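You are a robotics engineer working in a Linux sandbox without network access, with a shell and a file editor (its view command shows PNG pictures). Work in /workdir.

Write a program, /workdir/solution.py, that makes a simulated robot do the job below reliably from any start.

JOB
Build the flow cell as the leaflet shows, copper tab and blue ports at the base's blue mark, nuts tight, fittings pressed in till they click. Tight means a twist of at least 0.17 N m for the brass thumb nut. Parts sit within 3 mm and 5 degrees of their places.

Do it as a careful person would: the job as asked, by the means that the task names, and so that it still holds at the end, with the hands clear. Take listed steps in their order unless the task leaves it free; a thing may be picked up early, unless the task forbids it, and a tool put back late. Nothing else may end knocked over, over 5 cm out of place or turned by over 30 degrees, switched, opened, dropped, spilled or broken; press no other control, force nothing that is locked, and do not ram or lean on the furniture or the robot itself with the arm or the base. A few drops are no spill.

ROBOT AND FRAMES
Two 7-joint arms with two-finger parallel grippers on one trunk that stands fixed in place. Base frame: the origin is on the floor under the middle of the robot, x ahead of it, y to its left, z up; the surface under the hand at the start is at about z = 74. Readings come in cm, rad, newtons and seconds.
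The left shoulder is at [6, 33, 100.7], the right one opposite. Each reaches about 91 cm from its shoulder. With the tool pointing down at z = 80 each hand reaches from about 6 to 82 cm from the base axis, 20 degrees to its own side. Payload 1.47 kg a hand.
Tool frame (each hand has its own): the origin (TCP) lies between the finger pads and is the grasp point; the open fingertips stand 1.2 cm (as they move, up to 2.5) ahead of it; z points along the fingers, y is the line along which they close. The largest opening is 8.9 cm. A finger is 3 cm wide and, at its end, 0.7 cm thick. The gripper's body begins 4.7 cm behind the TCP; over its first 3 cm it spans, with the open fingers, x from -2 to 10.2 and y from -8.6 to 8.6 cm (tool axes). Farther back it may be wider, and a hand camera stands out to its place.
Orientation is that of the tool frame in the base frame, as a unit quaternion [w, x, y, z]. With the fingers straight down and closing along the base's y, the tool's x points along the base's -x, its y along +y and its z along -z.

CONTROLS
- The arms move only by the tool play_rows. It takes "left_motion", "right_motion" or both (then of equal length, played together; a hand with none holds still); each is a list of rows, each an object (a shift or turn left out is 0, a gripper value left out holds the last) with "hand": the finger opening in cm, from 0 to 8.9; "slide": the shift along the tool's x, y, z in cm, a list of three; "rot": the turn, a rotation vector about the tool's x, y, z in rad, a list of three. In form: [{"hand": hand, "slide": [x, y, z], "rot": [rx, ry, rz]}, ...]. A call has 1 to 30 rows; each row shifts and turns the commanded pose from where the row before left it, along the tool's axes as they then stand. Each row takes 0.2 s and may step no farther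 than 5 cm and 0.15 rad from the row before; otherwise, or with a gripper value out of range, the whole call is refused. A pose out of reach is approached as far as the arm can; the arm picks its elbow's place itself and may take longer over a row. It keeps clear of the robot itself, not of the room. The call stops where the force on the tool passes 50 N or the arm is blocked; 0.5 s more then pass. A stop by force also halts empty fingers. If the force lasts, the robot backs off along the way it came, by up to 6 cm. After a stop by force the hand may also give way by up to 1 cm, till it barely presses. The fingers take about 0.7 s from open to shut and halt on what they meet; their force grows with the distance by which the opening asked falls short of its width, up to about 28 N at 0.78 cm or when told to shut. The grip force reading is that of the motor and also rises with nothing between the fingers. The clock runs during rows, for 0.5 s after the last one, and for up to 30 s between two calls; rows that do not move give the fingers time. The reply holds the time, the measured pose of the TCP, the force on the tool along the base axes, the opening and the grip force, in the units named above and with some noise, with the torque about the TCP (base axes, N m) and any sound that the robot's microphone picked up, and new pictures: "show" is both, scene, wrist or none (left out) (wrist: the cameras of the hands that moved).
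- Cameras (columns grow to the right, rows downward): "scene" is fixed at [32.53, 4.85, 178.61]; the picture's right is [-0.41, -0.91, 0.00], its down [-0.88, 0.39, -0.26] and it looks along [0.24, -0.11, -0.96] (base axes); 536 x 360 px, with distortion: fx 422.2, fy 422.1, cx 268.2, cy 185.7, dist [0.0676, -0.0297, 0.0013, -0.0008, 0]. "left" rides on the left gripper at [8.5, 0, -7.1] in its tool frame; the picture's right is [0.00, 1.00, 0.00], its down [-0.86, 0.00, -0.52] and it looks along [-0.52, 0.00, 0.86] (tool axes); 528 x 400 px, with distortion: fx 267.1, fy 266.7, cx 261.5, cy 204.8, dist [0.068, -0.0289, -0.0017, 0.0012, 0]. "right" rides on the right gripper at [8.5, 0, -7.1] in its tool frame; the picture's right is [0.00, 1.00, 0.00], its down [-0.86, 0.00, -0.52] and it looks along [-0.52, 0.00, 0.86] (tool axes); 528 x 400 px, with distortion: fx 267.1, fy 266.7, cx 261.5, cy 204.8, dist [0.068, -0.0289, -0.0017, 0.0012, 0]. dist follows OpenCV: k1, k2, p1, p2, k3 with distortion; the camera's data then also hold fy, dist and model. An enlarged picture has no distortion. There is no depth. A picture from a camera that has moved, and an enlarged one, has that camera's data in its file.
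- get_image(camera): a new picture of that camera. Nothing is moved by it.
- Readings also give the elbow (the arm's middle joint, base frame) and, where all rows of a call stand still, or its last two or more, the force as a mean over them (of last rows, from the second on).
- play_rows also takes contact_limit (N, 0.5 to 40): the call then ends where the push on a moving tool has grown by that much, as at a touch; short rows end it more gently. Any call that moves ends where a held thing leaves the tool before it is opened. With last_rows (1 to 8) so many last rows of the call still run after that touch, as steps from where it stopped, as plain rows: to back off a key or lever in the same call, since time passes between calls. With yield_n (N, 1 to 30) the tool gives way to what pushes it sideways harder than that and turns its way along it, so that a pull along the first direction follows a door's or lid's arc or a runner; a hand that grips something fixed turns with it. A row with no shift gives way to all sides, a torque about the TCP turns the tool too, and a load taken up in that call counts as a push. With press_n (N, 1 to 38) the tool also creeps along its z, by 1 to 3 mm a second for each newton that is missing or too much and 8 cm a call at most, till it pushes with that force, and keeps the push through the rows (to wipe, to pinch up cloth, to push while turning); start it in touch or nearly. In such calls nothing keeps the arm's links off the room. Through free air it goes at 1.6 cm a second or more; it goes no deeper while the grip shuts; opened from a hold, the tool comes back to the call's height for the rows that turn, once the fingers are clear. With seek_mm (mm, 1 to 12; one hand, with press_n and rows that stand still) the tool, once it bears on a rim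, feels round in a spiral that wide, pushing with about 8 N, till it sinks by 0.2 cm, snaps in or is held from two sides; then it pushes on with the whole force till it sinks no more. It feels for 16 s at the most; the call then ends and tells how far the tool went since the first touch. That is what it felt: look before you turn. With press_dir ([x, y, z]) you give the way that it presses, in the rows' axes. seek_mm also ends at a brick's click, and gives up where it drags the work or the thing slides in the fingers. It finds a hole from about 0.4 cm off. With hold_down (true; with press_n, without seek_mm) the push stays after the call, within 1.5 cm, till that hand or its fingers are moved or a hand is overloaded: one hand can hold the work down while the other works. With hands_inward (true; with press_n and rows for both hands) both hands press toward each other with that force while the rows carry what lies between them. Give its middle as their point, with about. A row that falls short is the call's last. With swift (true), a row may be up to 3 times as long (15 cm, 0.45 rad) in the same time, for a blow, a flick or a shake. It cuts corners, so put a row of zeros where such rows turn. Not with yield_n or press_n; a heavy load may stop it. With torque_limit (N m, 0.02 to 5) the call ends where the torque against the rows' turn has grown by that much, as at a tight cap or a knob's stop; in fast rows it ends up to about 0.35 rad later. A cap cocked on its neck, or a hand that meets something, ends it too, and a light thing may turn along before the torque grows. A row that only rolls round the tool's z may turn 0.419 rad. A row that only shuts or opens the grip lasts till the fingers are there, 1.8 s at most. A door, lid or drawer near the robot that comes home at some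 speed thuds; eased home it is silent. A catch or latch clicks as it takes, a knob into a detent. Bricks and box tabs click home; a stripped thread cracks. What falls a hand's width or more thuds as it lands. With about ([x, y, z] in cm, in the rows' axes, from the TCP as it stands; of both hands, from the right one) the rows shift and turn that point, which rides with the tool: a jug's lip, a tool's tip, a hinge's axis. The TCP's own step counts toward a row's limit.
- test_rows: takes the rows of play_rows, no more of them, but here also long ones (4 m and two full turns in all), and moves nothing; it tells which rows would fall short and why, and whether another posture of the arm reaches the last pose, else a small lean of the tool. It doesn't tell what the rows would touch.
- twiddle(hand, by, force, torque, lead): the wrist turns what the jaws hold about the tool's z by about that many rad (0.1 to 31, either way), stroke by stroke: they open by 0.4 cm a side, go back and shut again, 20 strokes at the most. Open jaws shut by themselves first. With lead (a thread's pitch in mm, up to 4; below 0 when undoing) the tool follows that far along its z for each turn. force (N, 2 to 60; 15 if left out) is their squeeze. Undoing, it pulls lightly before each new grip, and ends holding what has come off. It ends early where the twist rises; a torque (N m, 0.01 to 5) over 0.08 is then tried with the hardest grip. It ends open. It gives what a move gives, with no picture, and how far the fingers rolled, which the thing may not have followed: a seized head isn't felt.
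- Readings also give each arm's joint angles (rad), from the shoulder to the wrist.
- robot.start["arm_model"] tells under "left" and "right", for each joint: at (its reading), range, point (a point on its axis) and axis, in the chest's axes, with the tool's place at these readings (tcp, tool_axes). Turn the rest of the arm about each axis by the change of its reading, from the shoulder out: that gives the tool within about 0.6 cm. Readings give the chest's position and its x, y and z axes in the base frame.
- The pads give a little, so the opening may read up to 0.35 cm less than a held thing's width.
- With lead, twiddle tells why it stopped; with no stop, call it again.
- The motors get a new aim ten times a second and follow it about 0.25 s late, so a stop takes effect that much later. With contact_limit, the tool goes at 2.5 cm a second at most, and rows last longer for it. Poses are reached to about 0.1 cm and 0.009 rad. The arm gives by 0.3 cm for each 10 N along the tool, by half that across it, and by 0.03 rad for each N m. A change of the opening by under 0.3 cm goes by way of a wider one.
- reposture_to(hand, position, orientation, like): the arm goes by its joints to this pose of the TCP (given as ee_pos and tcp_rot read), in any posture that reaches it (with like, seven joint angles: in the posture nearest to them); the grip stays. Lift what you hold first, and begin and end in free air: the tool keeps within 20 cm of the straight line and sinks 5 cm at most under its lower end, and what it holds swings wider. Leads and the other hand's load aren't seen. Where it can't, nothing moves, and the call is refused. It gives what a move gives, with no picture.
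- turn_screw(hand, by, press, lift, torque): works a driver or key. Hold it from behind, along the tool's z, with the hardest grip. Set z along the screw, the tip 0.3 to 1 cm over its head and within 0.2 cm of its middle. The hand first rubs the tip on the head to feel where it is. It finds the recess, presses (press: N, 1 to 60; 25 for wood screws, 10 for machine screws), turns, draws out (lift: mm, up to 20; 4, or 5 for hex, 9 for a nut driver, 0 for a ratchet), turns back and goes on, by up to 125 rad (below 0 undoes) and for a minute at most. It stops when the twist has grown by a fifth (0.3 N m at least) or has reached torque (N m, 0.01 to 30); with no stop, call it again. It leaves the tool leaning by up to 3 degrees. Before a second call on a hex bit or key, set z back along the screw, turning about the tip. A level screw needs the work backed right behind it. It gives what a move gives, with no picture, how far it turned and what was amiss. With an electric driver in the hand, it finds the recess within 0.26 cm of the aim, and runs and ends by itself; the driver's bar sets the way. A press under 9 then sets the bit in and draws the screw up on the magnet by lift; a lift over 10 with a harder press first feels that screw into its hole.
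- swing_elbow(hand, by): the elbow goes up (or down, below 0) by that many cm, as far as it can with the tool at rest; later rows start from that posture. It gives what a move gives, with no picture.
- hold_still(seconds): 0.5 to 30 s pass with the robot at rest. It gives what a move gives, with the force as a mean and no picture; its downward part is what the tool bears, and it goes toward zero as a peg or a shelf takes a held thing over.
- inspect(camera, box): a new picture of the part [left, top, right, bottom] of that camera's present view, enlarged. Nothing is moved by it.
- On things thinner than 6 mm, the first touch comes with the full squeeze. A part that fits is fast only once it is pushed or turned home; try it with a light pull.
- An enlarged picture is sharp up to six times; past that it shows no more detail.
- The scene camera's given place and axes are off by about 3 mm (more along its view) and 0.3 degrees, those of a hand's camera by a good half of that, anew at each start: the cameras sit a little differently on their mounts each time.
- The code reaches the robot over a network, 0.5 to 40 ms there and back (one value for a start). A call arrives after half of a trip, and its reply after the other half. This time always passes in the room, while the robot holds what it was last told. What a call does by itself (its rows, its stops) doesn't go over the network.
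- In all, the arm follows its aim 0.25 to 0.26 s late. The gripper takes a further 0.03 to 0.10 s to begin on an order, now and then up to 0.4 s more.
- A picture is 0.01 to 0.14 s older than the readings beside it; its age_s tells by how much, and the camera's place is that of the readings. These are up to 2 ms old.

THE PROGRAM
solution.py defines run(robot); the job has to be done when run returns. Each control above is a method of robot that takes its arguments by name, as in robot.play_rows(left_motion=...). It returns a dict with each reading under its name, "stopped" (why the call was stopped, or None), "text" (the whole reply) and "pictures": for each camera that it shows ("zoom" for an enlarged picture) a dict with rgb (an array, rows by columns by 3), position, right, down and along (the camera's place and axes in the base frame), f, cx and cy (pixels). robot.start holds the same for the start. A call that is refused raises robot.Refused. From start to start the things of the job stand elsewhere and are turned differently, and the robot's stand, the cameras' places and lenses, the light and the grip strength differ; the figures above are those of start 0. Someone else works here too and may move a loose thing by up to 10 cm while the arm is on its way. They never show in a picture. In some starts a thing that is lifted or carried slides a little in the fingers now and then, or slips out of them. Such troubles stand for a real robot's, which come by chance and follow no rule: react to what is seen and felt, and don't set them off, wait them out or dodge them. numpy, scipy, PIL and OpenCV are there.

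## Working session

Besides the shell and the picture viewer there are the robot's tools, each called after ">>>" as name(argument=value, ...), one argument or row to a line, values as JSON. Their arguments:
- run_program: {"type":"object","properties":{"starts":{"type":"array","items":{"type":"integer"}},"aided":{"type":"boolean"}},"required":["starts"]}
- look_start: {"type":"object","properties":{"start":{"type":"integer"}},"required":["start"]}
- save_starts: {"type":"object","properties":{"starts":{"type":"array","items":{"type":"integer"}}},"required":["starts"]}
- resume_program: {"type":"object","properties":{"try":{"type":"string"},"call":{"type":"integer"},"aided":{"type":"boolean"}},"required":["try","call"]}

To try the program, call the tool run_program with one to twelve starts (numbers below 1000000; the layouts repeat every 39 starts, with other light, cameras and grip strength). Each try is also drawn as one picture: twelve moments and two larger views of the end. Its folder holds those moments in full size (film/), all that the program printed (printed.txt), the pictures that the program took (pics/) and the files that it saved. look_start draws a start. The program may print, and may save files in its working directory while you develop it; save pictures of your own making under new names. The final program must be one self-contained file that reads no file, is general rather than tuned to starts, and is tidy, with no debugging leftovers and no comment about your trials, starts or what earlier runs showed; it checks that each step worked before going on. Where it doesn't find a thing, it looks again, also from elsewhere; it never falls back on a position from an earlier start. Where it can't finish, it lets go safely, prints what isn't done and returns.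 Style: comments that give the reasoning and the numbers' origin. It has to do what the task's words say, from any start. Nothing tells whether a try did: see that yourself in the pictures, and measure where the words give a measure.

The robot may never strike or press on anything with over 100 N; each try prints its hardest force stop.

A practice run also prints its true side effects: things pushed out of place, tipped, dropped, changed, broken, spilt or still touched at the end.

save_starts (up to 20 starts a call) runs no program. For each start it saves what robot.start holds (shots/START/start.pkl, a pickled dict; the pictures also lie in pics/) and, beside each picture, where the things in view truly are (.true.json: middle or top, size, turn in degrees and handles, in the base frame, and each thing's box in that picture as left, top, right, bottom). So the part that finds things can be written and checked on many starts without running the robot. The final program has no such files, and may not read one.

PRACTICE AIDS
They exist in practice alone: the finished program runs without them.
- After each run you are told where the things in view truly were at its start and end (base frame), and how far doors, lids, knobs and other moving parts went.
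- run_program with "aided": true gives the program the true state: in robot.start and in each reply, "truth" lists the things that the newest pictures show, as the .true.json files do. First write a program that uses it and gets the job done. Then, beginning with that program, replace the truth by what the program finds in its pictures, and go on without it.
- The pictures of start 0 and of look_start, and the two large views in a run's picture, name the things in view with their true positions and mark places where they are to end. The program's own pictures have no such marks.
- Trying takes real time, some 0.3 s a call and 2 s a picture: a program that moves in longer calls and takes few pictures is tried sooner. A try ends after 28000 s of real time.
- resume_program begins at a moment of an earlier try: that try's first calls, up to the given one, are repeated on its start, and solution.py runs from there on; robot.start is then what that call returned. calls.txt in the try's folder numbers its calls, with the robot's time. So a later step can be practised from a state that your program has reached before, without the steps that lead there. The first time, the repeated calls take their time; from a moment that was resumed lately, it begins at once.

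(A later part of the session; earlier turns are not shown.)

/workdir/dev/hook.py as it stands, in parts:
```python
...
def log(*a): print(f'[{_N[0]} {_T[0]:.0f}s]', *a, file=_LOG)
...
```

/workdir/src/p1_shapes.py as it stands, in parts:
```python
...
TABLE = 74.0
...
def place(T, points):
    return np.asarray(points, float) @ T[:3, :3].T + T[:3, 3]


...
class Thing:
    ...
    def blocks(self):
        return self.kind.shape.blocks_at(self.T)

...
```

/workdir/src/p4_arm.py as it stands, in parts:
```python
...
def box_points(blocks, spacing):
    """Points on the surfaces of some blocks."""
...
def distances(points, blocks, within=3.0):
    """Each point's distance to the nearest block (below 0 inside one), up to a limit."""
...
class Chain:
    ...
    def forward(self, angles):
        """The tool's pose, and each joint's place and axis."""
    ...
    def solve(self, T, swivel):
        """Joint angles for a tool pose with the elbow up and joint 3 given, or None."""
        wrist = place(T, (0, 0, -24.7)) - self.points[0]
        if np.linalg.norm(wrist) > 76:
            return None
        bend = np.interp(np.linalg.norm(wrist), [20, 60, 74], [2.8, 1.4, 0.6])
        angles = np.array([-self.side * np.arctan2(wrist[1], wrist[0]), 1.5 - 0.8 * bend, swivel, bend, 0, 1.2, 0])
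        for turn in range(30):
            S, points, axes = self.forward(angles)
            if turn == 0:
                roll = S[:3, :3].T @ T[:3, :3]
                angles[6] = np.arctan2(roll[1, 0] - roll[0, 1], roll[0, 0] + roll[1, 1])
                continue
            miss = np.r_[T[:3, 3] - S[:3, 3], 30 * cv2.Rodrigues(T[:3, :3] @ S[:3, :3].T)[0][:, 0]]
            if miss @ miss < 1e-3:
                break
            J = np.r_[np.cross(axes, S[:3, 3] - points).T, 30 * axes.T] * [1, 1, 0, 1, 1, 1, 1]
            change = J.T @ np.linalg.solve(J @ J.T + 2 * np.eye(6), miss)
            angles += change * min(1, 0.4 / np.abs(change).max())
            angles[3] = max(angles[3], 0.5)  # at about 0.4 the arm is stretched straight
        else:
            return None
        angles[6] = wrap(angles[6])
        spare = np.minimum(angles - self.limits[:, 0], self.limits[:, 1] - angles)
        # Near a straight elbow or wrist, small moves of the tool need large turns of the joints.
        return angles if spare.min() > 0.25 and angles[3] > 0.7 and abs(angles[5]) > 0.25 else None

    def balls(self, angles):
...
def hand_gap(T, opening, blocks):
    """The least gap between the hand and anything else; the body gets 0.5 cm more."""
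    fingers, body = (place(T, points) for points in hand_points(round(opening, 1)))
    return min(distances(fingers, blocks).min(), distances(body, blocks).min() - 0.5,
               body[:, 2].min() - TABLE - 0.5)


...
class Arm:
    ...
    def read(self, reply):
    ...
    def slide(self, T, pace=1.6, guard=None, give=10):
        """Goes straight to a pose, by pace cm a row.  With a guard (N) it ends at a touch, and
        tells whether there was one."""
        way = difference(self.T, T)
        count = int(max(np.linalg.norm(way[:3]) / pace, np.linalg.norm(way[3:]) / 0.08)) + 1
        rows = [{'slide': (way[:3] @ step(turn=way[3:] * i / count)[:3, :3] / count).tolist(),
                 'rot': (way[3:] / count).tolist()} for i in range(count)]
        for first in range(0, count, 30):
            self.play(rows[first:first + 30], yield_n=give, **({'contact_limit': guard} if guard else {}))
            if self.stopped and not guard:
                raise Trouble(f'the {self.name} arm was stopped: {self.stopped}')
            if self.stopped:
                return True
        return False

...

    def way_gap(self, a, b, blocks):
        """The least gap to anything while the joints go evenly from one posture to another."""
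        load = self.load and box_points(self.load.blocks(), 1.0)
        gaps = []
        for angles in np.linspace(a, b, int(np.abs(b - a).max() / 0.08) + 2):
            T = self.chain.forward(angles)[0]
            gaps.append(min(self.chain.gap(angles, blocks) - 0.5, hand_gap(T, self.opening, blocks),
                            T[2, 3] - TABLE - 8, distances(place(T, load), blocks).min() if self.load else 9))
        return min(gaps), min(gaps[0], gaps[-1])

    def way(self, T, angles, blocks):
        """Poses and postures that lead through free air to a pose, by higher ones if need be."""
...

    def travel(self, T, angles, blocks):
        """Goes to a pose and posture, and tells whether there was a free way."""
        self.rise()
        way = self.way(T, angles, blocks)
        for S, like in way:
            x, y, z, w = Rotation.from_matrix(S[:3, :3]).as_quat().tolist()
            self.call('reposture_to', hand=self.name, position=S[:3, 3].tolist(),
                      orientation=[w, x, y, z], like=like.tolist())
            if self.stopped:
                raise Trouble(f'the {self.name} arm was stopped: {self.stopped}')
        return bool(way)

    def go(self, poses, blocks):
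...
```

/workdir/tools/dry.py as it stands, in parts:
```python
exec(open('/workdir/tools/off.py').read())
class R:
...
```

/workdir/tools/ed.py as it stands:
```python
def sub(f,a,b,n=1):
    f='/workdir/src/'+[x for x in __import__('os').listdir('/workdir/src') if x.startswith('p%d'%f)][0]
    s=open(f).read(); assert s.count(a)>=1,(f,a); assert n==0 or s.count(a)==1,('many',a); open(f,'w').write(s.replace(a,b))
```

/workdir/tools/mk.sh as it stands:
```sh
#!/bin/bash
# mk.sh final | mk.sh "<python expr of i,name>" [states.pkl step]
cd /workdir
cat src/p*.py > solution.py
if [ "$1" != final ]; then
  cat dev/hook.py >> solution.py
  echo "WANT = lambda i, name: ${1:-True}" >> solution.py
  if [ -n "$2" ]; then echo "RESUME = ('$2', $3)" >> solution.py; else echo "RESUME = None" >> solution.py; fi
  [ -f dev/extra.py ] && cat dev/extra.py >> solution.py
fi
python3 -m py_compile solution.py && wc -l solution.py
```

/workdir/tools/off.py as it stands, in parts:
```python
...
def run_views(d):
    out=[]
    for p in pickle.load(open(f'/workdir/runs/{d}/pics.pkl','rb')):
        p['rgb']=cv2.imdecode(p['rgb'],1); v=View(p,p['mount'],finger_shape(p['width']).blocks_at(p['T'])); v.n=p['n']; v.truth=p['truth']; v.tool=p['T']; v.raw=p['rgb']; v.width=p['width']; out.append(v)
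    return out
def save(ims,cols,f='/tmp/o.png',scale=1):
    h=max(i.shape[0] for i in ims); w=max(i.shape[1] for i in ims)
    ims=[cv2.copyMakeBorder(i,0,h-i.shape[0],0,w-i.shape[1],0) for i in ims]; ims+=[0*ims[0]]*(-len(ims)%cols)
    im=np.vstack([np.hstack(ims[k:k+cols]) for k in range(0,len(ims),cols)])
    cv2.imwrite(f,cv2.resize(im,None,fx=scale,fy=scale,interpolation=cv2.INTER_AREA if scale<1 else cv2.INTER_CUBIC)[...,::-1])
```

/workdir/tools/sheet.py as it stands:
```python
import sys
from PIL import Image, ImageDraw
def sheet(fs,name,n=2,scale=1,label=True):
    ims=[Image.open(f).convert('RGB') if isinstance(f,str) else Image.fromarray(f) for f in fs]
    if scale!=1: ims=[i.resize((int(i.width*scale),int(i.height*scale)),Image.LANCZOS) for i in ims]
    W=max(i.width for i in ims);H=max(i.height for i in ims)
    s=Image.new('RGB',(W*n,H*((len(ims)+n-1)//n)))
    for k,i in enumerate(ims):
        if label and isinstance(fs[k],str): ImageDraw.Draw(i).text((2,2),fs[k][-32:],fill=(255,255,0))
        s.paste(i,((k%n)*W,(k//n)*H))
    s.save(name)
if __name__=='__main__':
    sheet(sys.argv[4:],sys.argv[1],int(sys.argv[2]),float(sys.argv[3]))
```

```bash
cd /workdir; cat > /tmp/ed7.py <<'E'
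exec(open('/workdir/tools/ed.py').read())
s=open('/workdir/src/p4_arm.py').read()
a=s.index("    def way_gap(self, a, b, blocks):"); b=s.index("    def travel(self, T, angles, blocks):")
s=s[:a]+'''    def way(self, goal, blocks):
        """The postures by which the joints can go to another one, clear of everything: none
        where the direct way is free, else two on a way that bows out; None if there is no way."""
        load = box_points(self.load.blocks(), 1.0) if self.load else np.zeros((1, 3))

        def gap(angles):
            T = self.chain.forward(angles)[0]
            return min(self.chain.gap(angles, blocks) - 0.5, hand_gap(T, self.opening, blocks),
                       T[2, 3] - TABLE - 12, distances(place(T, load), blocks).min())

        start, random = self.angles, np.random.default_rng(0)
        least = min(1.0, gap(start) - 0.2, gap(goal) - 0.2)
        for spread in np.linspace(0, 0.4, 200):
            bow = spread * random.normal(size=7)
            between = [start + share * (goal - start) + bow for share in (0.1, 0.9) if spread]
            stops = [start, *between, goal]
            if all(self.chain.allows(angles) for angles in between) and all(
                    gap(angles) > least for a, b in zip(stops, stops[1:])
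                    for angles in np.linspace(a, b, int(np.abs(b - a).max() / 0.06) + 2)):
                return between
        return None

'''+s[b:]
open('/workdir/src/p4_arm.py','w').write(s)
sub(4,'''        way = self.way(T, angles, blocks)
        for S, like in way:
''','''        between = self.way(angles, blocks)
        if between is None:
            return False
        for S, like in [(self.chain.forward(like)[0], like) for like in between] + [(T, angles)]:
''')
sub(4,"        return bool(way)\n","        return True\n")
sub(4,'''        spare = np.minimum(angles - self.limits[:, 0], self.limits[:, 1] - angles)
        # Near a straight elbow or wrist, small moves of the tool need large turns of the joints.
        return angles if spare.min() > 0.25 and angles[3] > 0.7 and abs(angles[5]) > 0.25 else None
''','''        return angles if self.allows(angles) else None

    def allows(self, angles):
        """Near a straight elbow or wrist, small moves of the tool need large turns of the joints."""
        spare = np.minimum(angles - self.limits[:, 0], self.limits[:, 1] - angles)
        return spare.min() > 0.25 and angles[3] > 0.7 and abs(angles[5]) > 0.25
''')
E
python3 /tmp/ed7.py; export OMP_NUM_THREADS=1; python3 tools/mock.py 1 13 > /tmp/d1 & python3 tools/mock.py 8 17 > /tmp/d2; wait; cat /tmp/d1 /tmp/d2; tools/mk.sh True
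```

```text
1 75s 402 []
13 61s 382 []
8 54s 374 []
17 58s 358 []
1725 solution.py
```

>>> run_program(
  starts=[0,1,9,11],
  aided=true,
)

```text
start 0: the program ran to its end; ended at 1684 s after 637 calls; force stops 0; side effects: fc fitting4 is still touched; picture: runs/021_start0/film.png
truly, at the start (base frame, cm): cell base middle [58.4, -12.0, 78.2], turned 15.0 degrees; copper cathode middle [46.8, 16.8, 75.6], turned -177.0 degrees; black gasket middle [48.5, 8.9, 75.6], turned -177.0 degrees; white flow frame middle [69.7, 2.1, 75.9], turned 3.0 degrees; black gasket middle [59.4, 1.5, 75.6], turned 3.0 degrees; orange membrane middle [58.9, 9.5, 75.6], turned 3.0 degrees; black gasket middle [69.3, 10.1, 75.6], turned 3.0 degrees; white flow frame middle [49.0, 0.9, 75.9], turned -177.0 degrees; black gasket middle [58.4, 17.5, 75.6], turned 3.0 degrees; titanium anode middle [70.0, 18.2, 75.6], turned 3.0 degrees; carbon felt pad middle [49.4, -41.2, 74.5], turned -83.0 degrees; cell end plate middle [37.9, -22.1, 74.7], turned 92.0 degrees; brass thumb nut middle [45.7, -13.1, 74.8], turned 9.0 degrees; brass thumb nut middle [53.5, -22.2, 74.8], turned 69.0 degrees; brass thumb nut middle [64.1, -25.1, 74.8], turned 36.0 degrees; brass thumb nut middle [55.8, -39.1, 74.8], turned 66.0 degrees
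truly, at the end (base frame, cm): cell base middle [58.4, -12.1, 78.2], turned 15.0 degrees; copper cathode middle [57.2, -12.3, 76.1], turned -165.0 degrees; black gasket middle [58.4, -12.1, 76.4], turned -165.0 degrees; white flow frame middle [58.4, -12.1, 78.6], turned 15.0 degrees; black gasket middle [58.3, -12.1, 77.5], turned 14.0 degrees; orange membrane middle [58.4, -12.1, 77.8], turned 14.0 degrees; black gasket middle [58.4, -12.0, 79.2], turned 15.0 degrees; white flow frame middle [58.4, -12.1, 77.0], turned -165.0 degrees; black gasket middle [58.4, -12.1, 78.1], turned 14.0 degrees; titanium anode middle [59.6, -11.8, 79.5], turned 15.0 degrees; cell end plate middle [58.4, -12.1, 80.3], turned 15.0 degrees; brass thumb nut middle [53.2, -10.4, 81.9], turned 44.0 degrees; brass thumb nut middle [54.7, -16.2, 81.8], turned -92.0 degrees; brass thumb nut middle [63.6, -13.8, 81.8], turned -178.0 degrees; brass thumb nut middle [62.0, -8.0, 81.9], turned -135.0 degrees; blue hose fitting middle [72.1, -9.0, 75.8], turned -163.0 degrees
the felt pad cannot be put down as it is held; looking again
the felt pad cannot be put down as it is held; looking again
the thumb nut is not in its place; looking again
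there is no room to grasp the thumb nut; looking again
reposture_to was refused: it found no way there; nothing moved; looking again
reposture_to was refused: it found no way there; nothing moved; looking again
reposture_to was refused: it found no way there; nothing moved; looking again
reposture_to was refused: it found no way there; nothing moved; looking again
reposture_to was refused: it found no way there; nothing moved; looking again
reposture_to was refused: it found no way there; nothing moved
Not done: press in a red fitting; press in a blue fitting; press in a blue fitting
sim 1648 s, real 3162 s, cpu 243 s

start 1: the program ran to its end; ended at 3591 s after 760 calls; force stops 0; side effects: none; picture: runs/021_start1/film.png
truly, at the start (base frame, cm): cell base middle [58.6, -14.4, 78.2], turned -47.0 degrees; copper cathode middle [50.4, 15.5, 75.6], turned 176.0 degrees; black gasket middle [51.1, 7.4, 75.6], turned 176.0 degrees; white flow frame middle [71.3, -1.9, 75.9], turned -4.0 degrees; black gasket middle [60.9, -1.2, 75.6], turned -4.0 degrees; orange membrane middle [61.4, 6.8, 75.6], turned -4.0 degrees; black gasket middle [71.8, 6.1, 75.6], turned -4.0 degrees; white flow frame middle [50.6, -0.6, 75.9], turned 176.0 degrees; black gasket middle [61.9, 14.8, 75.6], turned -4.0 degrees; titanium anode middle [73.5, 14.0, 75.6], turned -4.0 degrees; carbon felt pad middle [90.4, -35.9, 74.5], turned -79.0 degrees; cell end plate middle [44.3, -29.9, 74.7], turned 81.0 degrees; brass thumb nut middle [74.0, -16.3, 74.8], turned 48.0 degrees; brass thumb nut middle [57.3, -27.2, 74.8], turned -164.0 degrees; brass thumb nut middle [62.6, -38.3, 74.8], turned 143.0 degrees; brass thumb nut middle [65.6, -33.3, 74.8], turned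 50.0 degrees
truly, at the end (base frame, cm): cell base middle [58.6, -14.1, 78.2], turned -46.0 degrees; copper cathode middle [57.8, -13.2, 76.2], turned 134.0 degrees; black gasket middle [58.7, -14.1, 76.5], turned 134.0 degrees; white flow frame middle [58.7, -14.1, 78.7], turned -45.0 degrees; black gasket middle [58.7, -14.1, 77.6], turned -46.0 degrees; orange membrane middle [58.6, -14.1, 77.9], turned -45.0 degrees; black gasket middle [58.7, -14.1, 79.3], turned -45.0 degrees; white flow frame middle [58.7, -14.1, 77.0], turned 133.0 degrees; black gasket middle [58.7, -14.1, 78.2], turned -45.0 degrees; titanium anode middle [59.5, -15.0, 79.6], turned -45.0 degrees; carbon felt pad middle [58.6, -14.1, 76.8], turned 134.0 degrees; cell end plate middle [58.6, -14.1, 80.7], turned -46.0 degrees; brass thumb nut middle [74.0, -16.3, 74.8], turned 48.0 degrees; brass thumb nut middle [53.3, -12.9, 81.8], turned -59.0 degrees; brass thumb nut middle [64.0, -15.3, 82.6], turned 116.0 degrees; brass thumb nut middle [65.6, -33.3, 74.8], turned 50.0 degrees
the felt pad cannot be put down as it is held; looking again
the nut does not get tight; looking again
the nut does not get tight; looking again
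the nut does not get tight; looking again
the nut does not get tight; looking again
the nut does not get tight; looking again
Not done: tighten nut 2; set on nut 3; tighten nut 3; set on nut 4; tighten nut 4; press in a red fitting; press in a red fitting; press in a blue fitting; press in a blue fitting
sim 3591 s, real 6840 s, cpu 204 s

start 9: the program ran to its end; ended at 569 s after 327 calls; force stops 0; side effects: fc anode is still touched; picture: runs/021_start9/film.png
truly, at the start (base frame, cm): cell base middle [55.9, -9.0, 78.2], turned 47.0 degrees; copper cathode middle [51.6, 22.6, 75.6], turned 178.0 degrees; black gasket middle [52.6, 14.6, 75.6], turned 178.0 degrees; white flow frame middle [73.1, 6.0, 75.9], turned -2.0 degrees; black gasket middle [62.7, 6.3, 75.6], turned -2.0 degrees; orange membrane middle [63.0, 14.3, 75.6], turned -2.0 degrees; black gasket middle [73.3, 14.0, 75.6], turned -2.0 degrees; white flow frame middle [52.3, 6.6, 75.9], turned 178.0 degrees; black gasket middle [63.2, 22.3, 75.6], turned -2.0 degrees; titanium anode middle [74.8, 22.0, 75.6], turned -2.0 degrees; carbon felt pad middle [72.3, -10.6, 74.5], turned 66.0 degrees; cell end plate middle [39.1, -12.3, 74.7], turned -125.0 degrees; brass thumb nut middle [52.8, -20.6, 74.8], turned 106.0 degrees; brass thumb nut middle [58.5, -21.3, 74.8], turned -63.0 degrees; brass thumb nut middle [63.8, -24.9, 74.8], turned 52.0 degrees; brass thumb nut middle [51.2, -31.4, 74.8], turned 142.0 degrees
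truly, at the end (base frame, cm): cell base middle [55.9, -9.0, 78.2], turned 47.0 degrees; copper cathode middle [55.1, -9.9, 76.1], turned -133.0 degrees; black gasket middle [55.9, -9.0, 76.4], turned -134.0 degrees; white flow frame middle [55.9, -9.0, 78.6], turned 47.0 degrees; black gasket middle [55.9, -9.0, 77.5], turned 47.0 degrees; orange membrane middle [55.9, -9.0, 77.8], turned 47.0 degrees; black gasket middle [55.8, -9.0, 79.2], turned 47.0 degrees; white flow frame middle [55.9, -9.0, 77.0], turned -133.0 degrees; black gasket middle [55.9, -9.1, 78.1], turned 47.0 degrees; titanium anode middle [74.8, 22.0, 87.8], turned -1.0 degrees; carbon felt pad middle [55.9, -8.9, 76.8], turned 47.0 degrees; cell end plate middle [39.1, -12.3, 74.7], turned -125.0 degrees; brass thumb nut middle [52.8, -20.6, 74.8], turned 106.0 degrees; brass thumb nut middle [58.5, -21.3, 74.8], turned -63.0 degrees; brass thumb nut middle [63.8, -24.9, 74.8], turned 52.0 degrees; brass thumb nut middle [51.2, -31.4, 74.8], turned 142.0 degrees
the felt pad cannot be put down as it is held; looking again
reposture_to was refused: it found no way there; nothing moved; looking again
reposture_to was refused: it found no way there; nothing moved; looking again
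reposture_to was refused: it found no way there; nothing moved; looking again
reposture_to was refused: it found no way there; nothing moved; looking again
reposture_to was refused: it found no way there; nothing moved; looking again
reposture_to was refused: it found no way there; nothing moved
Not done: stack the titanium anode; stack the end plate; set on nut 1; tighten nut 1; set on nut 2; tighten nut 2; set on nut 3; tighten nut 3; set on nut 4; tighten nut 4; press in a red fitting; press in a red fitting; press in a blue fitting; press in a blue fitting
sim 565 s, real 795 s, cpu 97 s

start 11: the program ran to its end; ended at 1776 s after 688 calls; force stops 0; side effects: none; picture: runs/021_start11/film.png
truly, at the start (base frame, cm): cell base middle [67.4, -9.3, 78.2], turned 157.0 degrees; copper cathode middle [47.3, 21.3, 75.6], turned -176.0 degrees; black gasket middle [49.0, 13.4, 75.6], turned -176.0 degrees; white flow frame middle [70.2, 6.7, 75.9], turned 4.0 degrees; black gasket middle [59.9, 6.1, 75.6], turned 4.0 degrees; orange membrane middle [59.4, 14.0, 75.6], turned 4.0 degrees; black gasket middle [69.7, 14.7, 75.6], turned 4.0 degrees; white flow frame middle [49.5, 5.4, 75.9], turned -176.0 degrees; black gasket middle [58.8, 22.0, 75.6], turned 4.0 degrees; titanium anode middle [70.4, 22.8, 75.6], turned 4.0 degrees; carbon felt pad middle [50.2, -28.1, 74.5], turned -15.0 degrees; cell end plate middle [48.9, -8.7, 74.7], turned 105.0 degrees; brass thumb nut middle [54.2, -22.6, 74.8], turned 19.0 degrees; brass thumb nut middle [62.1, -21.9, 74.8], turned 57.0 degrees; brass thumb nut middle [56.5, -29.2, 74.8], turned -106.0 degrees; brass thumb nut middle [56.2, -41.2, 74.8], turned 100.0 degrees
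truly, at the end (base frame, cm): cell base middle [65.8, -9.7, 78.2], turned 157.0 degrees; copper cathode middle [66.9, -10.2, 76.1], turned -23.0 degrees; black gasket middle [65.8, -9.8, 76.4], turned 157.0 degrees; white flow frame middle [65.8, -9.7, 78.6], turned -23.0 degrees; black gasket middle [65.8, -9.8, 77.5], turned -23.0 degrees; orange membrane middle [65.8, -9.8, 77.8], turned -24.0 degrees; black gasket middle [65.8, -9.7, 79.2], turned -23.0 degrees; white flow frame middle [65.9, -9.7, 77.0], turned 157.0 degrees; black gasket middle [65.8, -9.7, 78.1], turned -23.0 degrees; titanium anode middle [64.7, -9.2, 79.5], turned 158.0 degrees; cell end plate middle [65.8, -9.7, 80.3], turned 157.0 degrees; brass thumb nut middle [71.2, -8.7, 81.8], turned -168.0 degrees; brass thumb nut middle [68.9, -14.3, 81.9], turned -173.0 degrees; brass thumb nut middle [60.4, -10.7, 81.9], turned 81.0 degrees; brass thumb nut middle [62.7, -5.2, 81.8], turned -35.0 degrees; blue hose fitting middle [75.5, -22.0, 74.6], turned 83.0 degrees
there is no room to grasp the blue fitting; looking again
there is no room to grasp the blue fitting; looking again
there is no room to grasp the blue fitting; looking again
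there is no room to grasp the blue fitting; looking again
there is no room to grasp the blue fitting; looking again
Not done: press in a blue fitting
sim 1776 s, real 3428 s, cpu 243 s
```

```bash
cd /workdir; cat > tools/ls.sh <<'E'
#!/bin/bash
# ls.sh run_folder [from_call to_call]  - compact log
f=/workdir/runs/$1/log.txt
if [ -z "$2" ]; then grep -E "STEP|CHOOSE|LOWER|TROUBLE|twid|heard" $f | sed -E 's/ cpu .*//; s/ +/ /g; s/F \[[^]]*\] //; s/\(right hand\)//' | cut -c1-${W:-150}
else awk -v a=$2 -v b=$3 '/^\[/{n=substr($1,2)+0} n>=a && n<=b' $f | sed -E "s/ +/ /g; s/the force on the tool changed.*/GUARD/; s/stopped in row ([0-9]+) \((right|left) hand\):/@\1/; s/'contact_limit': /cl/" | cut -c1-${W:-170}; fi
E
chmod +x tools/ls.sh; tools/ls.sh 021_start0 | grep -v "CHOOSE.*direct" | cut -c1-230
```

```text
[29 40s] STEP 0 bring the base within reach
[29 40s] STEP 1 stack the copper cathode
[44 94s] LOWER short 0.36 off [-0.04 0. ]
[48 98s] STEP 2 stack the gasket
[65 124s] LOWER short 0.32 off [0.02 0.04]
[69 128s] STEP 3 stack the felt pad
[98 167s] STEP 3 stack the felt pad
[127 235s] STEP 3 stack the felt pad
[144 291s] LOWER short 0.19 off [ 0.02 -0.01]
[154 305s] LOWER short 0.13 off [ 0.08 -0.02]
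[158 310s] STEP 4 stack the flow frame
[175 335s] LOWER short 0.91 off [ 0.05 -0.06]
[185 350s] LOWER short 0.04 off [ 0.03 -0.05]
[189 355s] STEP 5 stack the gasket
[204 379s] LOWER short 0.36 off [-0. -0.03]
[208 384s] STEP 6 stack the membrane
[223 411s] LOWER short 0.35 off [-0. 0.06]
[227 415s] STEP 7 stack the gasket
[244 442s] LOWER short 0.23 off [ 0.06 -0. ]
[248 446s] STEP 8 stack the flow frame
[265 472s] LOWER short 0.01 off [ 0.14 -0.01]
[269 476s] STEP 9 stack the gasket
[269 476s] CHOOSE gasket (69.16 10.16 75.50 y3.5 t0.0) left (69.16 10.16 77.45 y3.5 t0.0) via (58.83 9.53 75.50 y3.3 t0.0)
[304 535s] LOWER short 0.28 off [-0.05 -0.03]
[308 539s] STEP 10 stack the titanium anode
[308 539s] CHOOSE titanium anode (68.73 18.14 75.50 y3.5 t0.0) left (68.73 18.14 77.45 y3.5 t0.0) via (58.83 9.53 75.50 y3.3 t0.0)
[343 598s] LOWER short 0.29 off [ 0.01 -0.03]
[347 602s] STEP 11 stack the end plate
[364 629s] LOWER short 0.07 off [0.09 0.04]
[368 633s] STEP 12 set on nut 1
[385 658s] LOWER short 0.19 off [ 0.33 -0.01]
[402 673s] STEP 12 set on nut 1
[418 714s] LOWER short 0.05 off [-0.05 -0.02]
[422 718s] STEP 13 tighten nut 1
[427 785s] twid r 0 [54.72, -16.05, 84.17] w 3.74 q3 -0.3 q7 2.8 fingers rolled: 18.5 strokes: 7
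[435 860s] twid r 0 [54.65, -16.16, 83.91] w 3.75 q3 -0.3 q7 2.8 fingers rolled: 18.5 strokes: 7
[443 909s] twid r 0 [54.66, -16.13, 83.83] w 3.75 q3 -0.1 q7 1.3 fingers rolled: 4.73 strokes: 6 stopped: the twist at the wrist rose to the torque as
[446 912s] STEP 14 set on nut 2
[463 938s] LOWER short -0.02 off [-0.03 -0.03]
[467 942s] STEP 15 tighten nut 2
[472 1010s] twid r 0 [62.03, -7.95, 84.31] w 3.77 q3 -0.5 q7 3.0 fingers rolled: 19.024 strokes: 7
[480 1085s] twid r 0 [62.06, -7.89, 83.95] w 3.77 q3 -0.1 q7 0.9 fingers rolled: 13.596 strokes: 7
[488 1122s] twid r 0 [62.02, -7.96, 83.74] w 3.73 q3 -0.0 q7 0.4 fingers rolled: 3.386 strokes: 4 stopped: the twist at the wrist rose to the torque a
[491 1124s] STEP 16 set on nut 3
[508 1150s] LOWER short -0.07 off [-0.1 -0.03]
[512 1155s] STEP 17 tighten nut 3
[517 1224s] twid r 0 [63.6, -13.76, 84.33] w 3.76 q3 -0.5 q7 3.0 fingers rolled: 18.85 strokes: 7
[525 1298s] twid r 0 [63.65, -13.79, 83.91] w 3.73 q3 -0.5 q7 3.0 fingers rolled: 18.85 strokes: 7
[533 1336s] twid r 0 [63.63, -13.79, 83.86] w 3.77 q3 -0.0 q7 0.6 fingers rolled: 3.211 strokes: 4 stopped: the twist at the wrist rose to the torque 
[536 1338s] STEP 18 set on nut 4
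[536 1338s] choose TROUBLE there is no room to grasp the thumb nut
[549 1362s] STEP 18 set on nut 4
[549 1362s] CHOOSE thumb nut (68.04 -25.05 74.00 y0.0 t0.0) right (68.09 -25.05 77.12 y-0.0 t16.0) via (64.00 -24.00 74.00 y0.0 t0.0)
[582 1430s] LOWER short 0.01 off [-0.05 0.01]
[586 1434s] STEP 19 tighten nut 4
[592 1504s] twid r 0 [53.27, -10.32, 84.18] w 3.8 q3 -0.3 q7 3.1 fingers rolled: 19.024 strokes: 7
[600 1597s] twid r 0 [53.21, -10.41, 83.72] w 3.73 q3 -0.3 q7 0.9 fingers rolled: 17.0 strokes: 9 stopped: the twist at the wrist rose to the torque a
[603 1600s] STEP 20 press in a red fitting
[618 1623s] play r 3 {'contact_limit': 10} [60.07, -13.2, 84.1] w 1.24 q3 0.0 q7 0.4 heard: snap
[618 1623s] LOWER short -0.03 off [-0.03 0.06]
[622 1627s] STEP 21 press in a red fitting
[622 1627s] CHOOSE red fitting (86.53 -37.09 74.00 y0.0 t0.0) right (86.19 -37.28 78.11 y-150.0 t32.0) via (64.00 -36.00 74.00 y0.0 t0.0)
```

```bash
cd /workdir; tools/ls.sh 021_start1 | grep -v "CHOOSE.*direct" | sed -n '/STEP 9/,$p' | head -32 | cut -c1-130; tools/ls.sh 021_start0 69 98 | grep -v "repo\|^ " | head -24;  tools/ls.sh 021_start0 138 186 | grep -v "repo\|^ "
```

```text
[252 463s] STEP 9 stack the gasket
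[252 463s] CHOOSE gasket (71.82 6.24 75.50 y176.3 t0.0) left (71.55 6.26 77.64 y-3.7 t8.0) via (61.46 6.85 75.50 y176.4 t0.0)
[287 525s] LOWER short 0.29 off [-0. -0.03]
[291 528s] STEP 10 stack the titanium anode
[291 528s] CHOOSE titanium anode (72.35 14.23 75.50 y-3.4 t0.0) left (72.35 14.23 77.45 y-3.4 t0.0) via (61.46 6.85 75.50 y176.4 t
[326 593s] LOWER short 0.24 off [-0.03 0.06]
[330 597s] STEP 11 stack the end plate
[347 624s] LOWER short 0.57 off [ 0.03 -0.04]
[355 635s] LOWER short 0.08 off [ 0.04 -0.04]
[359 639s] STEP 12 set on nut 1
[376 665s] LOWER short -0.01 off [-0.01 0.01]
[380 669s] STEP 13 tighten nut 1
[385 736s] twid r 0 [53.25, -12.94, 84.13] w 3.64 q3 -0.3 q7 2.8 fingers rolled: 18.675 strokes: 7
[393 810s] twid r 0 [53.18, -12.94, 83.85] w 3.74 q3 -0.3 q7 2.8 fingers rolled: 18.675 strokes: 7
[401 856s] twid r 0 [53.16, -12.93, 83.63] w 3.74 q3 -0.4 q7 1.1 fingers rolled: 3.997 strokes: 4 stopped: the twist at the wrist 
[404 858s] STEP 14 set on nut 2
[419 882s] LOWER short 0.02 off [-0.04 0.01]
[423 886s] STEP 15 tighten nut 2
[429 954s] twid r 0 [63.78, -15.84, 85.15] w 3.8 q3 -0.5 q7 3.0 fingers rolled: 18.85 strokes: 7
[437 1028s] twid r 0 [63.71, -15.91, 85.11] w 3.81 q3 -0.5 q7 3.0 fingers rolled: 18.85 strokes: 7
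[445 1101s] twid r 0 [63.69, -15.87, 84.63] w 3.76 q3 -0.5 q7 3.0 fingers rolled: 18.85 strokes: 7
[453 1176s] twid r 0 [63.8, -15.83, 85.29] w 3.78 q3 -0.5 q7 3.0 fingers rolled: 18.85 strokes: 7
[461 1250s] twid r 0 [63.88, -15.87, 85.43] w 3.76 q3 -0.5 q7 3.0 fingers rolled: 18.85 strokes: 7
[469 1325s] twid r 0 [63.75, -15.87, 85.16] w 3.64 q3 -0.5 q7 3.0 fingers rolled: 18.85 strokes: 7
[477 1399s] twid r 0 [63.84, -15.78, 85.24] w 3.64 q3 -0.5 q7 3.0 fingers rolled: 18.85 strokes: 7
[492 1416s] STEP 15 tighten nut 2
[498 1498s] twid r 0 [63.81, -15.84, 85.2] w 3.78 q3 -0.5 q7 3.0 fingers rolled: 18.85 strokes: 7
[506 1573s] twid r 0 [63.75, -15.84, 85.23] w 3.66 q3 -0.5 q7 3.0 fingers rolled: 18.85 strokes: 7
[514 1648s] twid r 0 [63.78, -15.85, 85.28] w 3.75 q3 -0.5 q7 3.0 fingers rolled: 18.85 strokes: 7
[522 1722s] twid r 0 [63.82, -15.69, 85.04] w 3.76 q3 -0.5 q7 3.0 fingers rolled: 18.85 strokes: 7
[530 1797s] twid r 0 [63.82, -15.77, 84.93] w 3.73 q3 -0.5 q7 3.0 fingers rolled: 18.85 strokes: 7
[538 1872s] twid r 0 [63.72, -15.76, 84.98] w 3.74 q3 -0.5 q7 3.0 fingers rolled: 18.85 strokes: 7
[69 128s] measure base (58.36 -12.10 74.00 y15.0 t0.0) d [-0.06 -0.07 0. 0. 0. 0.11] score 0.65
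[69 128s] measure gasket (58.39 -12.11 76.36 y14.9 t0.0) d [-0.03 -0.1 0.06 0. 0. 0. ] score 0.83
[69 128s] STEP 3 stack the felt pad
[69 128s] CHOOSE felt pad (49.25 -41.25 74.00 y97.4 t0.0) right (49.25 -41.25 76.83 y-82.6 t0.0) direct cpu 0.2
[71 133s] play r 1 [49.25, -41.28, 90.03] w 4.27 F [-0.6, 0.4, -0.4] q3 -0.1 q7 1.3
[72 133s] measure felt pad (49.29 -41.23 74.00 y97.2 t0.0) d [ 0.01 -0.04 0. 0. 0. -0.18] score 0.83
[73 135s] play r 7 [49.3, -41.19, 80.32] w 4.27 F [-0.1, 0.2, -0.1] q3 -0.1 q7 1.2
[74 138s] play r 10 {cl5} [49.33, -41.18, 76.79] w 4.27 F [-0.9, -0.4, 0.5] q3 -0.1 q7 1.2
[75 139s] play r 1 [49.32, -41.17, 76.78] w 3.0 F [0.8, -0.2, 0.0] q3 -0.1 q7 1.2
[76 141s] play r 5 [49.32, -41.17, 78.0] w 3.0 F [0.0, 1.0, -0.9] q3 -0.1 q7 1.2
[77 143s] play r 8 [49.33, -41.17, 90.0] w 3.0 F [-1.0, -1.6, 0.2] q3 -0.1 q7 1.3
[79 145s] measure felt pad (47.83 -32.03 87.16 y-179.8 t0.4) d [ 0.2 0.03 -0. -0.07 -0.31 0.07] score 0.69
[79 145s] measure felt pad (47.65 -32.01 86.96 y-179.7 t2.6) d [ 0.39 0.01 -0.2 -0.03 -2.59 0.18] score 0.77
[80 147s] play r 7 [48.14, -31.98, 80.02] w 3.0 F [-0.2, -0.2, -0.4] q3 -0.0 q7 0.0
[81 149s] play r 6 {cl4} [48.26, -32.01, 77.73] w 3.0 F [-0.2, 0.5, 1.0] q3 0.0 q7 0.0
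[82 152s] play r 18 {cl2.5} [48.08, -32.02, 76.81] w 3.0 F [-0.8, -0.4, -0.2] q3 -0.0 q7 0.0 @15 GUARD
[83 153s] play r 1 [48.07, -32.02, 76.81] w 4.0 F [0.2, 0.4, -0.3] q3 -0.0 q7 0.0
[84 155s] play r 6 [48.05, -32.01, 79.32] w 4.0 F [-0.5, 0.0, -0.4] q3 -0.0 q7 0.0
[85 157s] play r 7 [48.1, -32.09, 90.07] w 4.0 F [0.3, 0.5, -0.5] q3 -0.0 q7 0.0
[86 158s] play r 1 [48.08, -32.06, 89.99] w 8.88 F [-0.4, -0.8, 0.3] q3 -0.0 q7 0.0
[98 167s] SURVEY cpu 35 
[98 167s] STEP 3 stack the felt pad
[98 167s] CHOOSE felt pad (48.13 -32.16 74.00 y-0.2 t0.0) right (48.13 -32.16 76.83 y-0.2 t0.0) direct cpu 0.2
[138 282s] measure felt pad (58.35 -12.00 84.21 y15.4 t0.2) d [-0.06 0.05 -0.04 0. 0.47 0.01] score 0.74
[138 282s] measure felt pad (58.23 -12.05 84.08 y15.4 t1.3) d [-0.19 0.03 -0.17 0.01 1.56 0.01] score 0.78
[138 282s] measure base (58.40 -12.04 74.00 y15.2 t0.0) d [0.06 0.04 0. 0. 0. 0.14] score 0.64
[139 282s] play r 1 [58.3, -12.12, 87.06] w 2.99 F [0.0, -1.1, 0.3] q3 0.0 q7 0.1
[140 286s] play r 14 {cl5} [58.43, -12.11, 80.07] w 2.99 F [0.6, 0.5, 0.6] q3 0.0 q7 0.1
[141 287s] play r 1 [58.41, -12.06, 80.04] w 2.99 F [0.3, -0.6, -0.7] q3 0.0 q7 0.1
[142 287s] play r 1 [58.42, -12.07, 80.07] w 2.99 F [-0.1, -0.4, -0.1] q3 0.0 q7 0.1
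[143 290s] play r 11 {cl10} [58.44, -12.08, 79.38] w 2.99 F [-3.2, -1.4, 5.9] q3 0.0 q7 0.1
[144 291s] play r 3 {cl10} [58.41, -12.08, 79.36] w 2.99 F [0.3, 0.3, 0.0] q3 0.0 q7 0.1 @3 GUARD
[144 291s] LOWER short 0.19 off [ 0.02 -0.01]
[145 293s] play r 4 [58.41, -12.1, 80.32] w 2.99 F [-0.7, 0.3, -0.3] q3 0.0 q7 0.1
[146 294s] play r 5 [58.42, -12.07, 87.01] w 2.99 F [0.8, 0.6, -0.3] q3 0.0 q7 0.1
[147 295s] play r 1 [58.44, -12.07, 87.03] w 2.99 F [-0.2, -0.5, -0.4] q3 0.0 q7 0.1
[148 295s] measure felt pad (58.39 -12.00 84.13 y15.2 t0.1) d [-0.05 0.03 -0.03 -0.01 0.12 -0.03] score 0.70
[148 295s] measure felt pad (58.30 -12.04 84.03 y15.2 t0.9) d [-0.15 0.02 -0.14 -0.02 0.88 -0.03] score 0.73
[148 295s] measure base (58.36 -12.04 74.00 y15.4 t0.0) d [-0.04 0.01 0. 0. 0. 0.2 ] score 0.66
[149 296s] play r 1 [58.43, -12.06, 87.14] w 2.99 F [0.0, 0.3, -0.5] q3 0.0 q7 0.1
[150 300s] play r 15 {cl5} [58.35, -12.14, 80.03] w 2.99 F [-0.2, 0.4, 0.1] q3 0.0 q7 0.1
[151 300s] play r 1 [58.32, -12.11, 80.15] w 2.99 F [0.5, 1.0, -0.3] q3 0.0 q7 0.1
[152 301s] play r 1 [58.43, -12.15, 80.05] w 2.99 F [-0.1, -0.7, 0.1] q3 0.0 q7 0.1
[153 304s] play r 10 {cl10} [58.48, -12.07, 79.34] w 2.99 F [-2.8, -0.7, 3.5] q3 0.0 q7 0.1
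[154 305s] play r 3 {cl10} [58.48, -12.07, 79.33] w 2.99 F [-6.5, -2.4, 11.5] q3 0.0 q7 0.1
[154 305s] LOWER short 0.13 off [ 0.08 -0.02]
[155 306s] play r 1 [58.48, -12.07, 79.33] w 3.99 F [0.2, 0.3, 0.7] q3 0.0 q7 0.1
[156 308s] play r 6 [58.51, -12.07, 81.89] w 3.99 F [0.8, -0.7, -0.3] q3 0.0 q7 0.1
[157 310s] play r 6 [58.55, -12.07, 89.92] w 3.99 F [0.1, -0.4, -0.6] q3 0.0 q7 0.1
[158 310s] measure base (58.40 -12.05 74.00 y15.0 t0.0) d [ 0.03 -0.02 0. 0. 0. -0.35] score 0.69
[158 310s] measure felt pad (58.39 -12.09 76.25 y15.4 t0.0) d [ 0.01 -0.06 -0.05 0. 0. 0.05] score 0.69
[158 310s] STEP 4 stack the flow frame
[158 310s] CHOOSE flow frame (48.88 0.90 75.50 y3.6 t0.0) right (48.88 0.90 77.83 y3.6 t0.0) direct cpu 0.2
[160 313s] play r 1 [48.87, 0.92, 90.0] w 6.27 F [-0.7, -0.1, -0.2] q3 0.0 q7 0.6
[161 313s] measure flow frame (48.89 0.90 75.50 y3.4 t0.0) d [ 0.01 -0. 0. 0. 0. -0.22] score 0.94
[162 314s] play r 6 [48.89, 0.96, 81.34] w 6.27 F [0.5, 0.4, 0.4] q3 0.0 q7 0.6
[163 317s] play r 11 {cl5} [48.83, 0.81, 77.77] w 6.27 F [-0.7, -0.2, -0.3] q3 0.0 q7 0.6
[164 319s] play r 1 [48.84, 0.8, 77.79] w 4.99 F [-0.3, -0.4, -0.4] q3 0.0 q7 0.6
[165 320s] play r 5 [48.86, 0.84, 78.98] w 4.99 F [0.7, 0.0, -0.4] q3 0.0 q7 0.6
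[166 322s] play r 7 [48.88, 0.85, 90.0] w 4.99 F [0.0, 0.3, -0.3] q3 0.0 q7 0.6
[168 325s] play r 3 [58.34, -12.04, 86.41] w 4.99 F [0.0, 0.0, -1.1] q3 -0.0 q7 0.1
[169 325s] measure flow frame (58.42 -11.98 84.19 y14.9 t0.4) d [ 0.03 0.02 0.07 -0.01 0.46 -0.05] score 0.85
[169 325s] measure flow frame (58.43 -11.98 84.20 y14.9 t0.4) d [ 0.04 0.02 0.08 -0.01 0.42 -0.05] score 0.85
[169 325s] measure base (58.37 -12.05 74.00 y15.1 t0.0) d [-0.02 0.01 0. 0. 0. 0.09] score 0.64
[170 326s] play r 1 [58.3, -12.13, 86.42] w 4.99 F [0.4, -0.5, -0.9] q3 -0.0 q7 0.1
[171 328s] play r 7 {cl5} [58.2, -12.05, 83.11] w 4.99 F [-0.3, 0.6, -0.3] q3 -0.0 q7 0.1
[172 329s] play r 1 [58.32, -12.21, 83.12] w 4.99 F [0.2, 0.3, 0.4] q3 -0.0 q7 0.1
[173 329s] play r 1 [58.29, -12.01, 83.1] w 4.99 F [0.7, 0.3, -0.4] q3 -0.0 q7 0.1
[174 332s] play r 10 {cl10} [58.32, -12.01, 82.19] w 4.99 F [0.1, -0.5, -0.2] q3 -0.0 q7 0.1
[175 335s] play r 19 {cl10} [58.3, -12.05, 79.73] w 4.99 F [0.2, 0.5, -0.8] q3 -0.0 q7 0.1 @16 GUARD
[175 335s] LOWER short 0.91 off [ 0.05 -0.06]
[176 337s] play r 4 [58.32, -12.06, 80.82] w 4.99 F [-0.8, -0.4, -0.9] q3 -0.0 q7 0.1
[177 338s] play r 4 [58.3, -12.04, 86.91] w 4.99 F [0.1, 0.2, 0.5] q3 -0.0 q7 0.1
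[178 339s] play r 1 [58.31, -12.12, 86.51] w 4.99 F [0.1, -0.6, -0.3] q3 -0.0 q7 0.1
[179 339s] measure flow frame (58.42 -12.03 84.29 y15.3 t0.4) d [ 0.01 0.03 -0. 0.02 -0.09 0.02] score 0.88
[179 339s] measure flow frame (58.42 -12.03 84.29 y15.3 t0.4) d [ 0.01 0.03 -0. 0.02 -0.11 0.02] score 0.88
[179 339s] measure base (58.40 -12.02 74.00 y15.1 t0.0) d [ 0.03 0.02 0. 0. 0. -0.05] score 0.67
[180 340s] play r 1 [58.31, -12.12, 86.45] w 4.99 F [0.5, -0.1, -0.5] q3 -0.0 q7 0.1
[181 342s] play r 7 {cl5} [58.36, -12.06, 83.1] w 4.99 F [0.6, -0.3, -0.3] q3 -0.0 q7 0.1
[182 343s] play r 1 [58.21, -12.12, 83.09] w 4.99 F [-0.1, 0.1, -1.4] q3 -0.0 q7 0.1
[183 343s] play r 1 [58.36, -12.07, 83.18] w 4.99 F [0.4, 0.6, 0.2] q3 -0.0 q7 0.1
[184 346s] play r 11 {cl10} [58.33, -12.08, 82.05] w 4.99 F [-0.2, 0.5, -0.9] q3 -0.0 q7 0.1
[185 350s] play r 18 {cl10} [58.32, -12.05, 78.86] w 4.99 F [-4.2, -1.2, 7.6] q3 -0.0 q7 0.1
[185 350s] LOWER short 0.04 off [ 0.03 -0.05]
[186 352s] play r 1 [58.32, -12.04, 78.86] w 6.01 F [-0.5, 0.7, -1.1] q3 -0.0 q7 0.1
```

```bash
cd /workdir; tools/ls.sh 021_start0 371 392 | grep -v "^ "| cut -c1-130; echo; tools/ls.sh 021_start1 342 359 | grep -v "^ "| cut -c1-130;  tools/ls.sh 021_start1 412 438 | grep -E "measure|cl10|twid"| cut -c1-130
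```

```text
[371 638s] measure thumb nut (45.59 -13.10 74.00 y0.0 t0.0) d [-0. 0. 0. 0. 0. 0.] score 0.80
[372 640s] play r 7 [45.6, -13.17, 80.18] w 3.77 F [-0.2, -0.6, -0.3] q3 0.1 q7 -0.3
[373 642s] play r 10 {cl5} [45.57, -13.06, 76.78] w 3.77 F [-0.7, -0.8, -0.5] q3 0.1 q7 -0.3
[374 644s] play r 1 [45.56, -13.06, 76.79] w 2.48 F [-0.4, -0.3, -0.5] q3 0.1 q7 -0.3
[375 645s] play r 5 [45.52, -13.09, 78.02] w 2.48 F [-0.9, -0.5, 0.1] q3 0.1 q7 -0.3
[376 647s] play r 8 [45.6, -13.13, 90.0] w 2.48 F [0.6, -0.2, -0.2] q3 0.1 q7 -0.3
[377 650s] repo r 0 [54.81, -16.15, 90.02] w 2.48 F [0.3, 0.4, -1.1] q3 -0.0 q7 0.1
[378 650s] play r 2 [54.86, -16.13, 87.01] w 2.48 F [-0.6, -0.1, 0.6] q3 -0.0 q7 0.1
[379 650s] measure thumb nut (54.84 -16.15 84.20 y15.2 t0.4) d [-0.03 0.01 -0.02 0. -0.24 0. ] score 0.67
[379 650s] measure thumb nut (54.57 -16.22 83.98 y15.2 t1.8) d [-0.31 0.01 -0.24 -0. 1.92 -0.01] score 0.73
[379 650s] measure base (58.40 -12.07 74.00 y14.8 t0.0) d [-0.07 -0.01 0. 0. 0. -0.25] score 0.77
[380 651s] play r 1 [54.83, -16.02, 86.95] w 2.48 F [-0.6, -0.6, 0.5] q3 -0.0 q7 0.1
[381 652s] play r 3 {cl5} [54.96, -16.05, 85.75] w 2.48 F [-0.7, 0.1, -0.3] q3 -0.0 q7 0.1
[382 653s] play r 1 [54.93, -16.19, 85.55] w 2.48 F [-0.6, -0.4, -0.3] q3 -0.0 q7 0.1
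[383 654s] play r 1 [54.94, -16.07, 85.66] w 2.48 F [-0.4, 0.4, 0.3] q3 -0.0 q7 0.1
[384 657s] play r 11 {cl10} [55.03, -16.01, 85.04] w 2.48 F [-1.0, -0.8, 5.9] q3 -0.0 q7 0.1
[385 658s] play r 4 {cl10} [55.23, -15.99, 84.83] w 2.42 F [-0.8, -0.6, 12.6] q3 -0.0 q7 0.1
[385 658s] LOWER short 0.19 off [ 0.33 -0.01]
[386 660s] play r 1 [55.21, -16.0, 84.84] w 3.42 F [0.1, 1.0, 0.3] q3 -0.0 q7 0.1
[387 661s] play r 5 [55.2, -16.05, 87.34] w 3.42 F [0.0, 0.6, -0.4] q3 -0.0 q7 0.1
[388 662s] play r 2 [55.26, -16.03, 90.01] w 3.42 F [-0.3, 0.2, 0.0] q3 -0.0 q7 0.1
[389 662s] measure base (58.34 -12.09 74.00 y14.7 t0.0) d [-0.06 -0. 0. 0. 0. -0.1 ] score 0.84
[389 662s] measure thumb nut (54.75 -16.13 81.44 y14.8 t0.0) d [ 0.03 0.01 -0.16 0. 0. 0. ] score 0.14
[390 664s] play r 1 [55.25, -16.03, 90.0] w 8.89 F [-0.4, -1.3, -0.4] q3 -0.0 q7 0.1
[391 666s] repo r 0 [37.6, -33.04, 108.98] w 8.89 F [-0.1, -0.5, -0.2] q3 -0.0 q7 0.0

[342 616s] play r 1 [58.66, -14.43, 86.57] w 5.42 F [0.2, 0.2, -3.0] q3 -0.0 q7 1.1
[343 617s] play r 4 {cl5} [58.69, -14.56, 84.95] w 5.42 F [0.2, 0.5, -2.7] q3 -0.0 q7 1.2
[344 618s] play r 1 [58.75, -14.49, 84.88] w 5.42 F [0.3, 0.2, -1.9] q3 -0.0 q7 1.1
[345 618s] play r 1 [58.7, -14.46, 85.04] w 5.42 F [-0.5, -0.4, -2.1] q3 -0.0 q7 1.1
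[346 622s] play r 12 {cl10} [58.7, -14.49, 83.91] w 5.42 F [-0.2, -0.3, -2.6] q3 -0.0 q7 1.1
[347 624s] play r 12 {cl10} [58.76, -14.48, 82.54] w 5.42 F [0.3, 0.1, -2.3] q3 -0.0 q7 1.2 @11 GUARD
[347 624s] LOWER short 0.57 off [ 0.03 -0.04]
[348 626s] play r 4 [58.77, -14.44, 83.61] w 5.42 F [-0.9, -1.5, -1.7] q3 -0.0 q7 1.2
[349 627s] play r 3 [58.76, -14.45, 87.04] w 5.42 F [-0.1, -0.6, -2.8] q3 -0.1 q7 1.2
[350 627s] play r 1 [58.73, -14.52, 86.45] w 5.42 F [0.5, 0.7, -2.1] q3 -0.0 q7 1.1
[351 627s] measure end plate (58.65 -14.33 84.21 y-47.2 t2.0) d [-0.04 0.05 0.09 0.06 -1.84 0.07] score 0.88
[351 627s] measure end plate (58.66 -14.33 84.21 y-47.2 t2.0) d [-0.03 0.05 0.1 0.06 -1.88 0.07] score 0.88
[351 627s] measure base (58.61 -14.31 74.00 y-47.3 t0.0) d [-0.03 0.03 0. 0. 0. 0.08] score 0.73
[352 628s] play r 1 [58.71, -14.47, 86.54] w 5.42 F [0.4, 0.5, -1.6] q3 -0.0 q7 1.1
[353 630s] play r 4 {cl5} [58.78, -14.55, 84.76] w 5.42 F [0.4, -0.1, -1.8] q3 -0.0 q7 1.1
[354 632s] play r 10 {cl10} [58.73, -14.59, 83.88] w 5.42 F [0.0, 0.3, -2.4] q3 -0.0 q7 1.1
[355 635s] play r 12 {cl10} [58.8, -14.56, 81.94] w 5.42 F [-2.0, -0.9, 5.9] q3 -0.0 q7 1.1
[355 635s] LOWER short 0.08 off [ 0.04 -0.04]
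[356 636s] play r 1 [58.8, -14.57, 81.99] w 6.35 F [-0.7, -0.1, -0.1] q3 -0.0 q7 1.1
[357 638s] play r 5 [58.8, -14.56, 84.48] w 6.35 F [0.2, -0.5, -0.4] q3 -0.0 q7 1.1
[358 639s] play r 4 [58.82, -14.58, 89.95] w 6.35 F [-0.4, -0.1, -0.3] q3 -0.0 q7 1.1
[359 639s] measure base (58.61 -14.35 74.00 y-47.5 t0.0) d [ 0.03 -0.03 0. 0. 0. -0.18] score 0.53
[359 639s] measure end plate (58.65 -14.36 79.67 y-47.2 t0.0) d [ 0.06 -0.01 0.04 0. 0. 0.09] score 0.86
[359 639s] STEP 12 set on nut 1
[359 639s] CHOOSE thumb nut (57.29 -27.12 74.00 y0.0 t0.0) right (57.29 -27.12 76.80 y30.0 t0.0) direct cpu 1.6
[415 876s] measure thumb nut (63.82 -15.65 84.21 y-3.2 t0.6) d [-0.03 0.07 -0.01 -0.05 -0.23 -0. ] score 0.77
[415 876s] measure thumb nut (63.77 -15.65 84.17 y-3.2 t0.4) d [-0.08 0.07 -0.05 -0.05 0.01 -0. ] score 0.77
[415 876s] measure base (58.47 -14.31 74.00 y-48.4 t0.0) d [-0.02 -0.02 0. 0. 0. -0.05] score 0.61
[418 880s] play r 10 {cl10} [63.83, -15.82, 84.78] w 2.48 F [-1.6, -1.7, 2.9] q3 -0.0 q7 0.4
[419 882s] play r 4 {cl10} [63.79, -15.83, 84.47] w 2.48 F [-3.2, -1.1, 8.3] q3 -0.0 q7 0.3
[423 886s] measure base (58.44 -14.35 74.00 y-48.5 t0.0) d [ 0. -0.05 0. 0. 0. -0.08] score 0.63
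[423 886s] measure thumb nut (63.74 -15.75 81.86 y-48.4 t0.0) d [-0.02 -0.02 0.26 0. 0. -0. ] score 0.54
[425 888s] measure base (58.46 -14.34 74.00 y-48.3 t0.0) d [0.01 0.02 0. 0. 0. 0.14] score 0.65
[425 888s] measure thumb nut (63.75 -15.76 81.88 y-48.3 t0.0) d [-0.02 0.01 0.28 0. 0. -0. ] score 0.53
[429 954s] twid r 0 [63.78, -15.84, 85.15] w 3.8 F [0.4, 0.4, 0.3] q3 -0.5 q7 3.0 fingers rolled: 18.85 strokes: 7
[433 962s] measure base (58.48 -14.35 74.00 y-48.4 t0.0) d [ 0.02 0.01 0. 0. 0. -0.11] score 0.63
[433 962s] measure thumb nut (63.77 -15.78 81.87 y-48.4 t0.0) d [-0.02 0.01 -0. 0. 0. -0. ] score 0.56
[437 1028s] twid r 0 [63.71, -15.91, 85.11] w 3.81 F [-0.2, -0.4, 0.2] q3 -0.5 q7 3.0 fingers rolled: 18.85 strokes: 7
```

```bash
cd /workdir; cat > tools/pic.py <<'E'
exec(open('/workdir/tools/off.py').read())
# pic.py cols scale run:n,n,n ...
ims=[]
for a in sys.argv[3:]:
    d,ns=a.split(':'); vs={v.n:v for v in run_views(d)}
    for n in ns.split(','):
        n=min(vs,key=lambda k:abs(k-int(n))); im=vs[n].raw.copy(); cv2.putText(im,f'{d[4:]} {n}',(4,18),0,0.6,(255,255,0),2); ims.append(im)
save(ims,int(sys.argv[1]),scale=float(sys.argv[2]))
E
python3 tools/pic.py 3 0.9 021_start0:379,389 021_start1:359,414,423,432
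```

```text
(no output)
```

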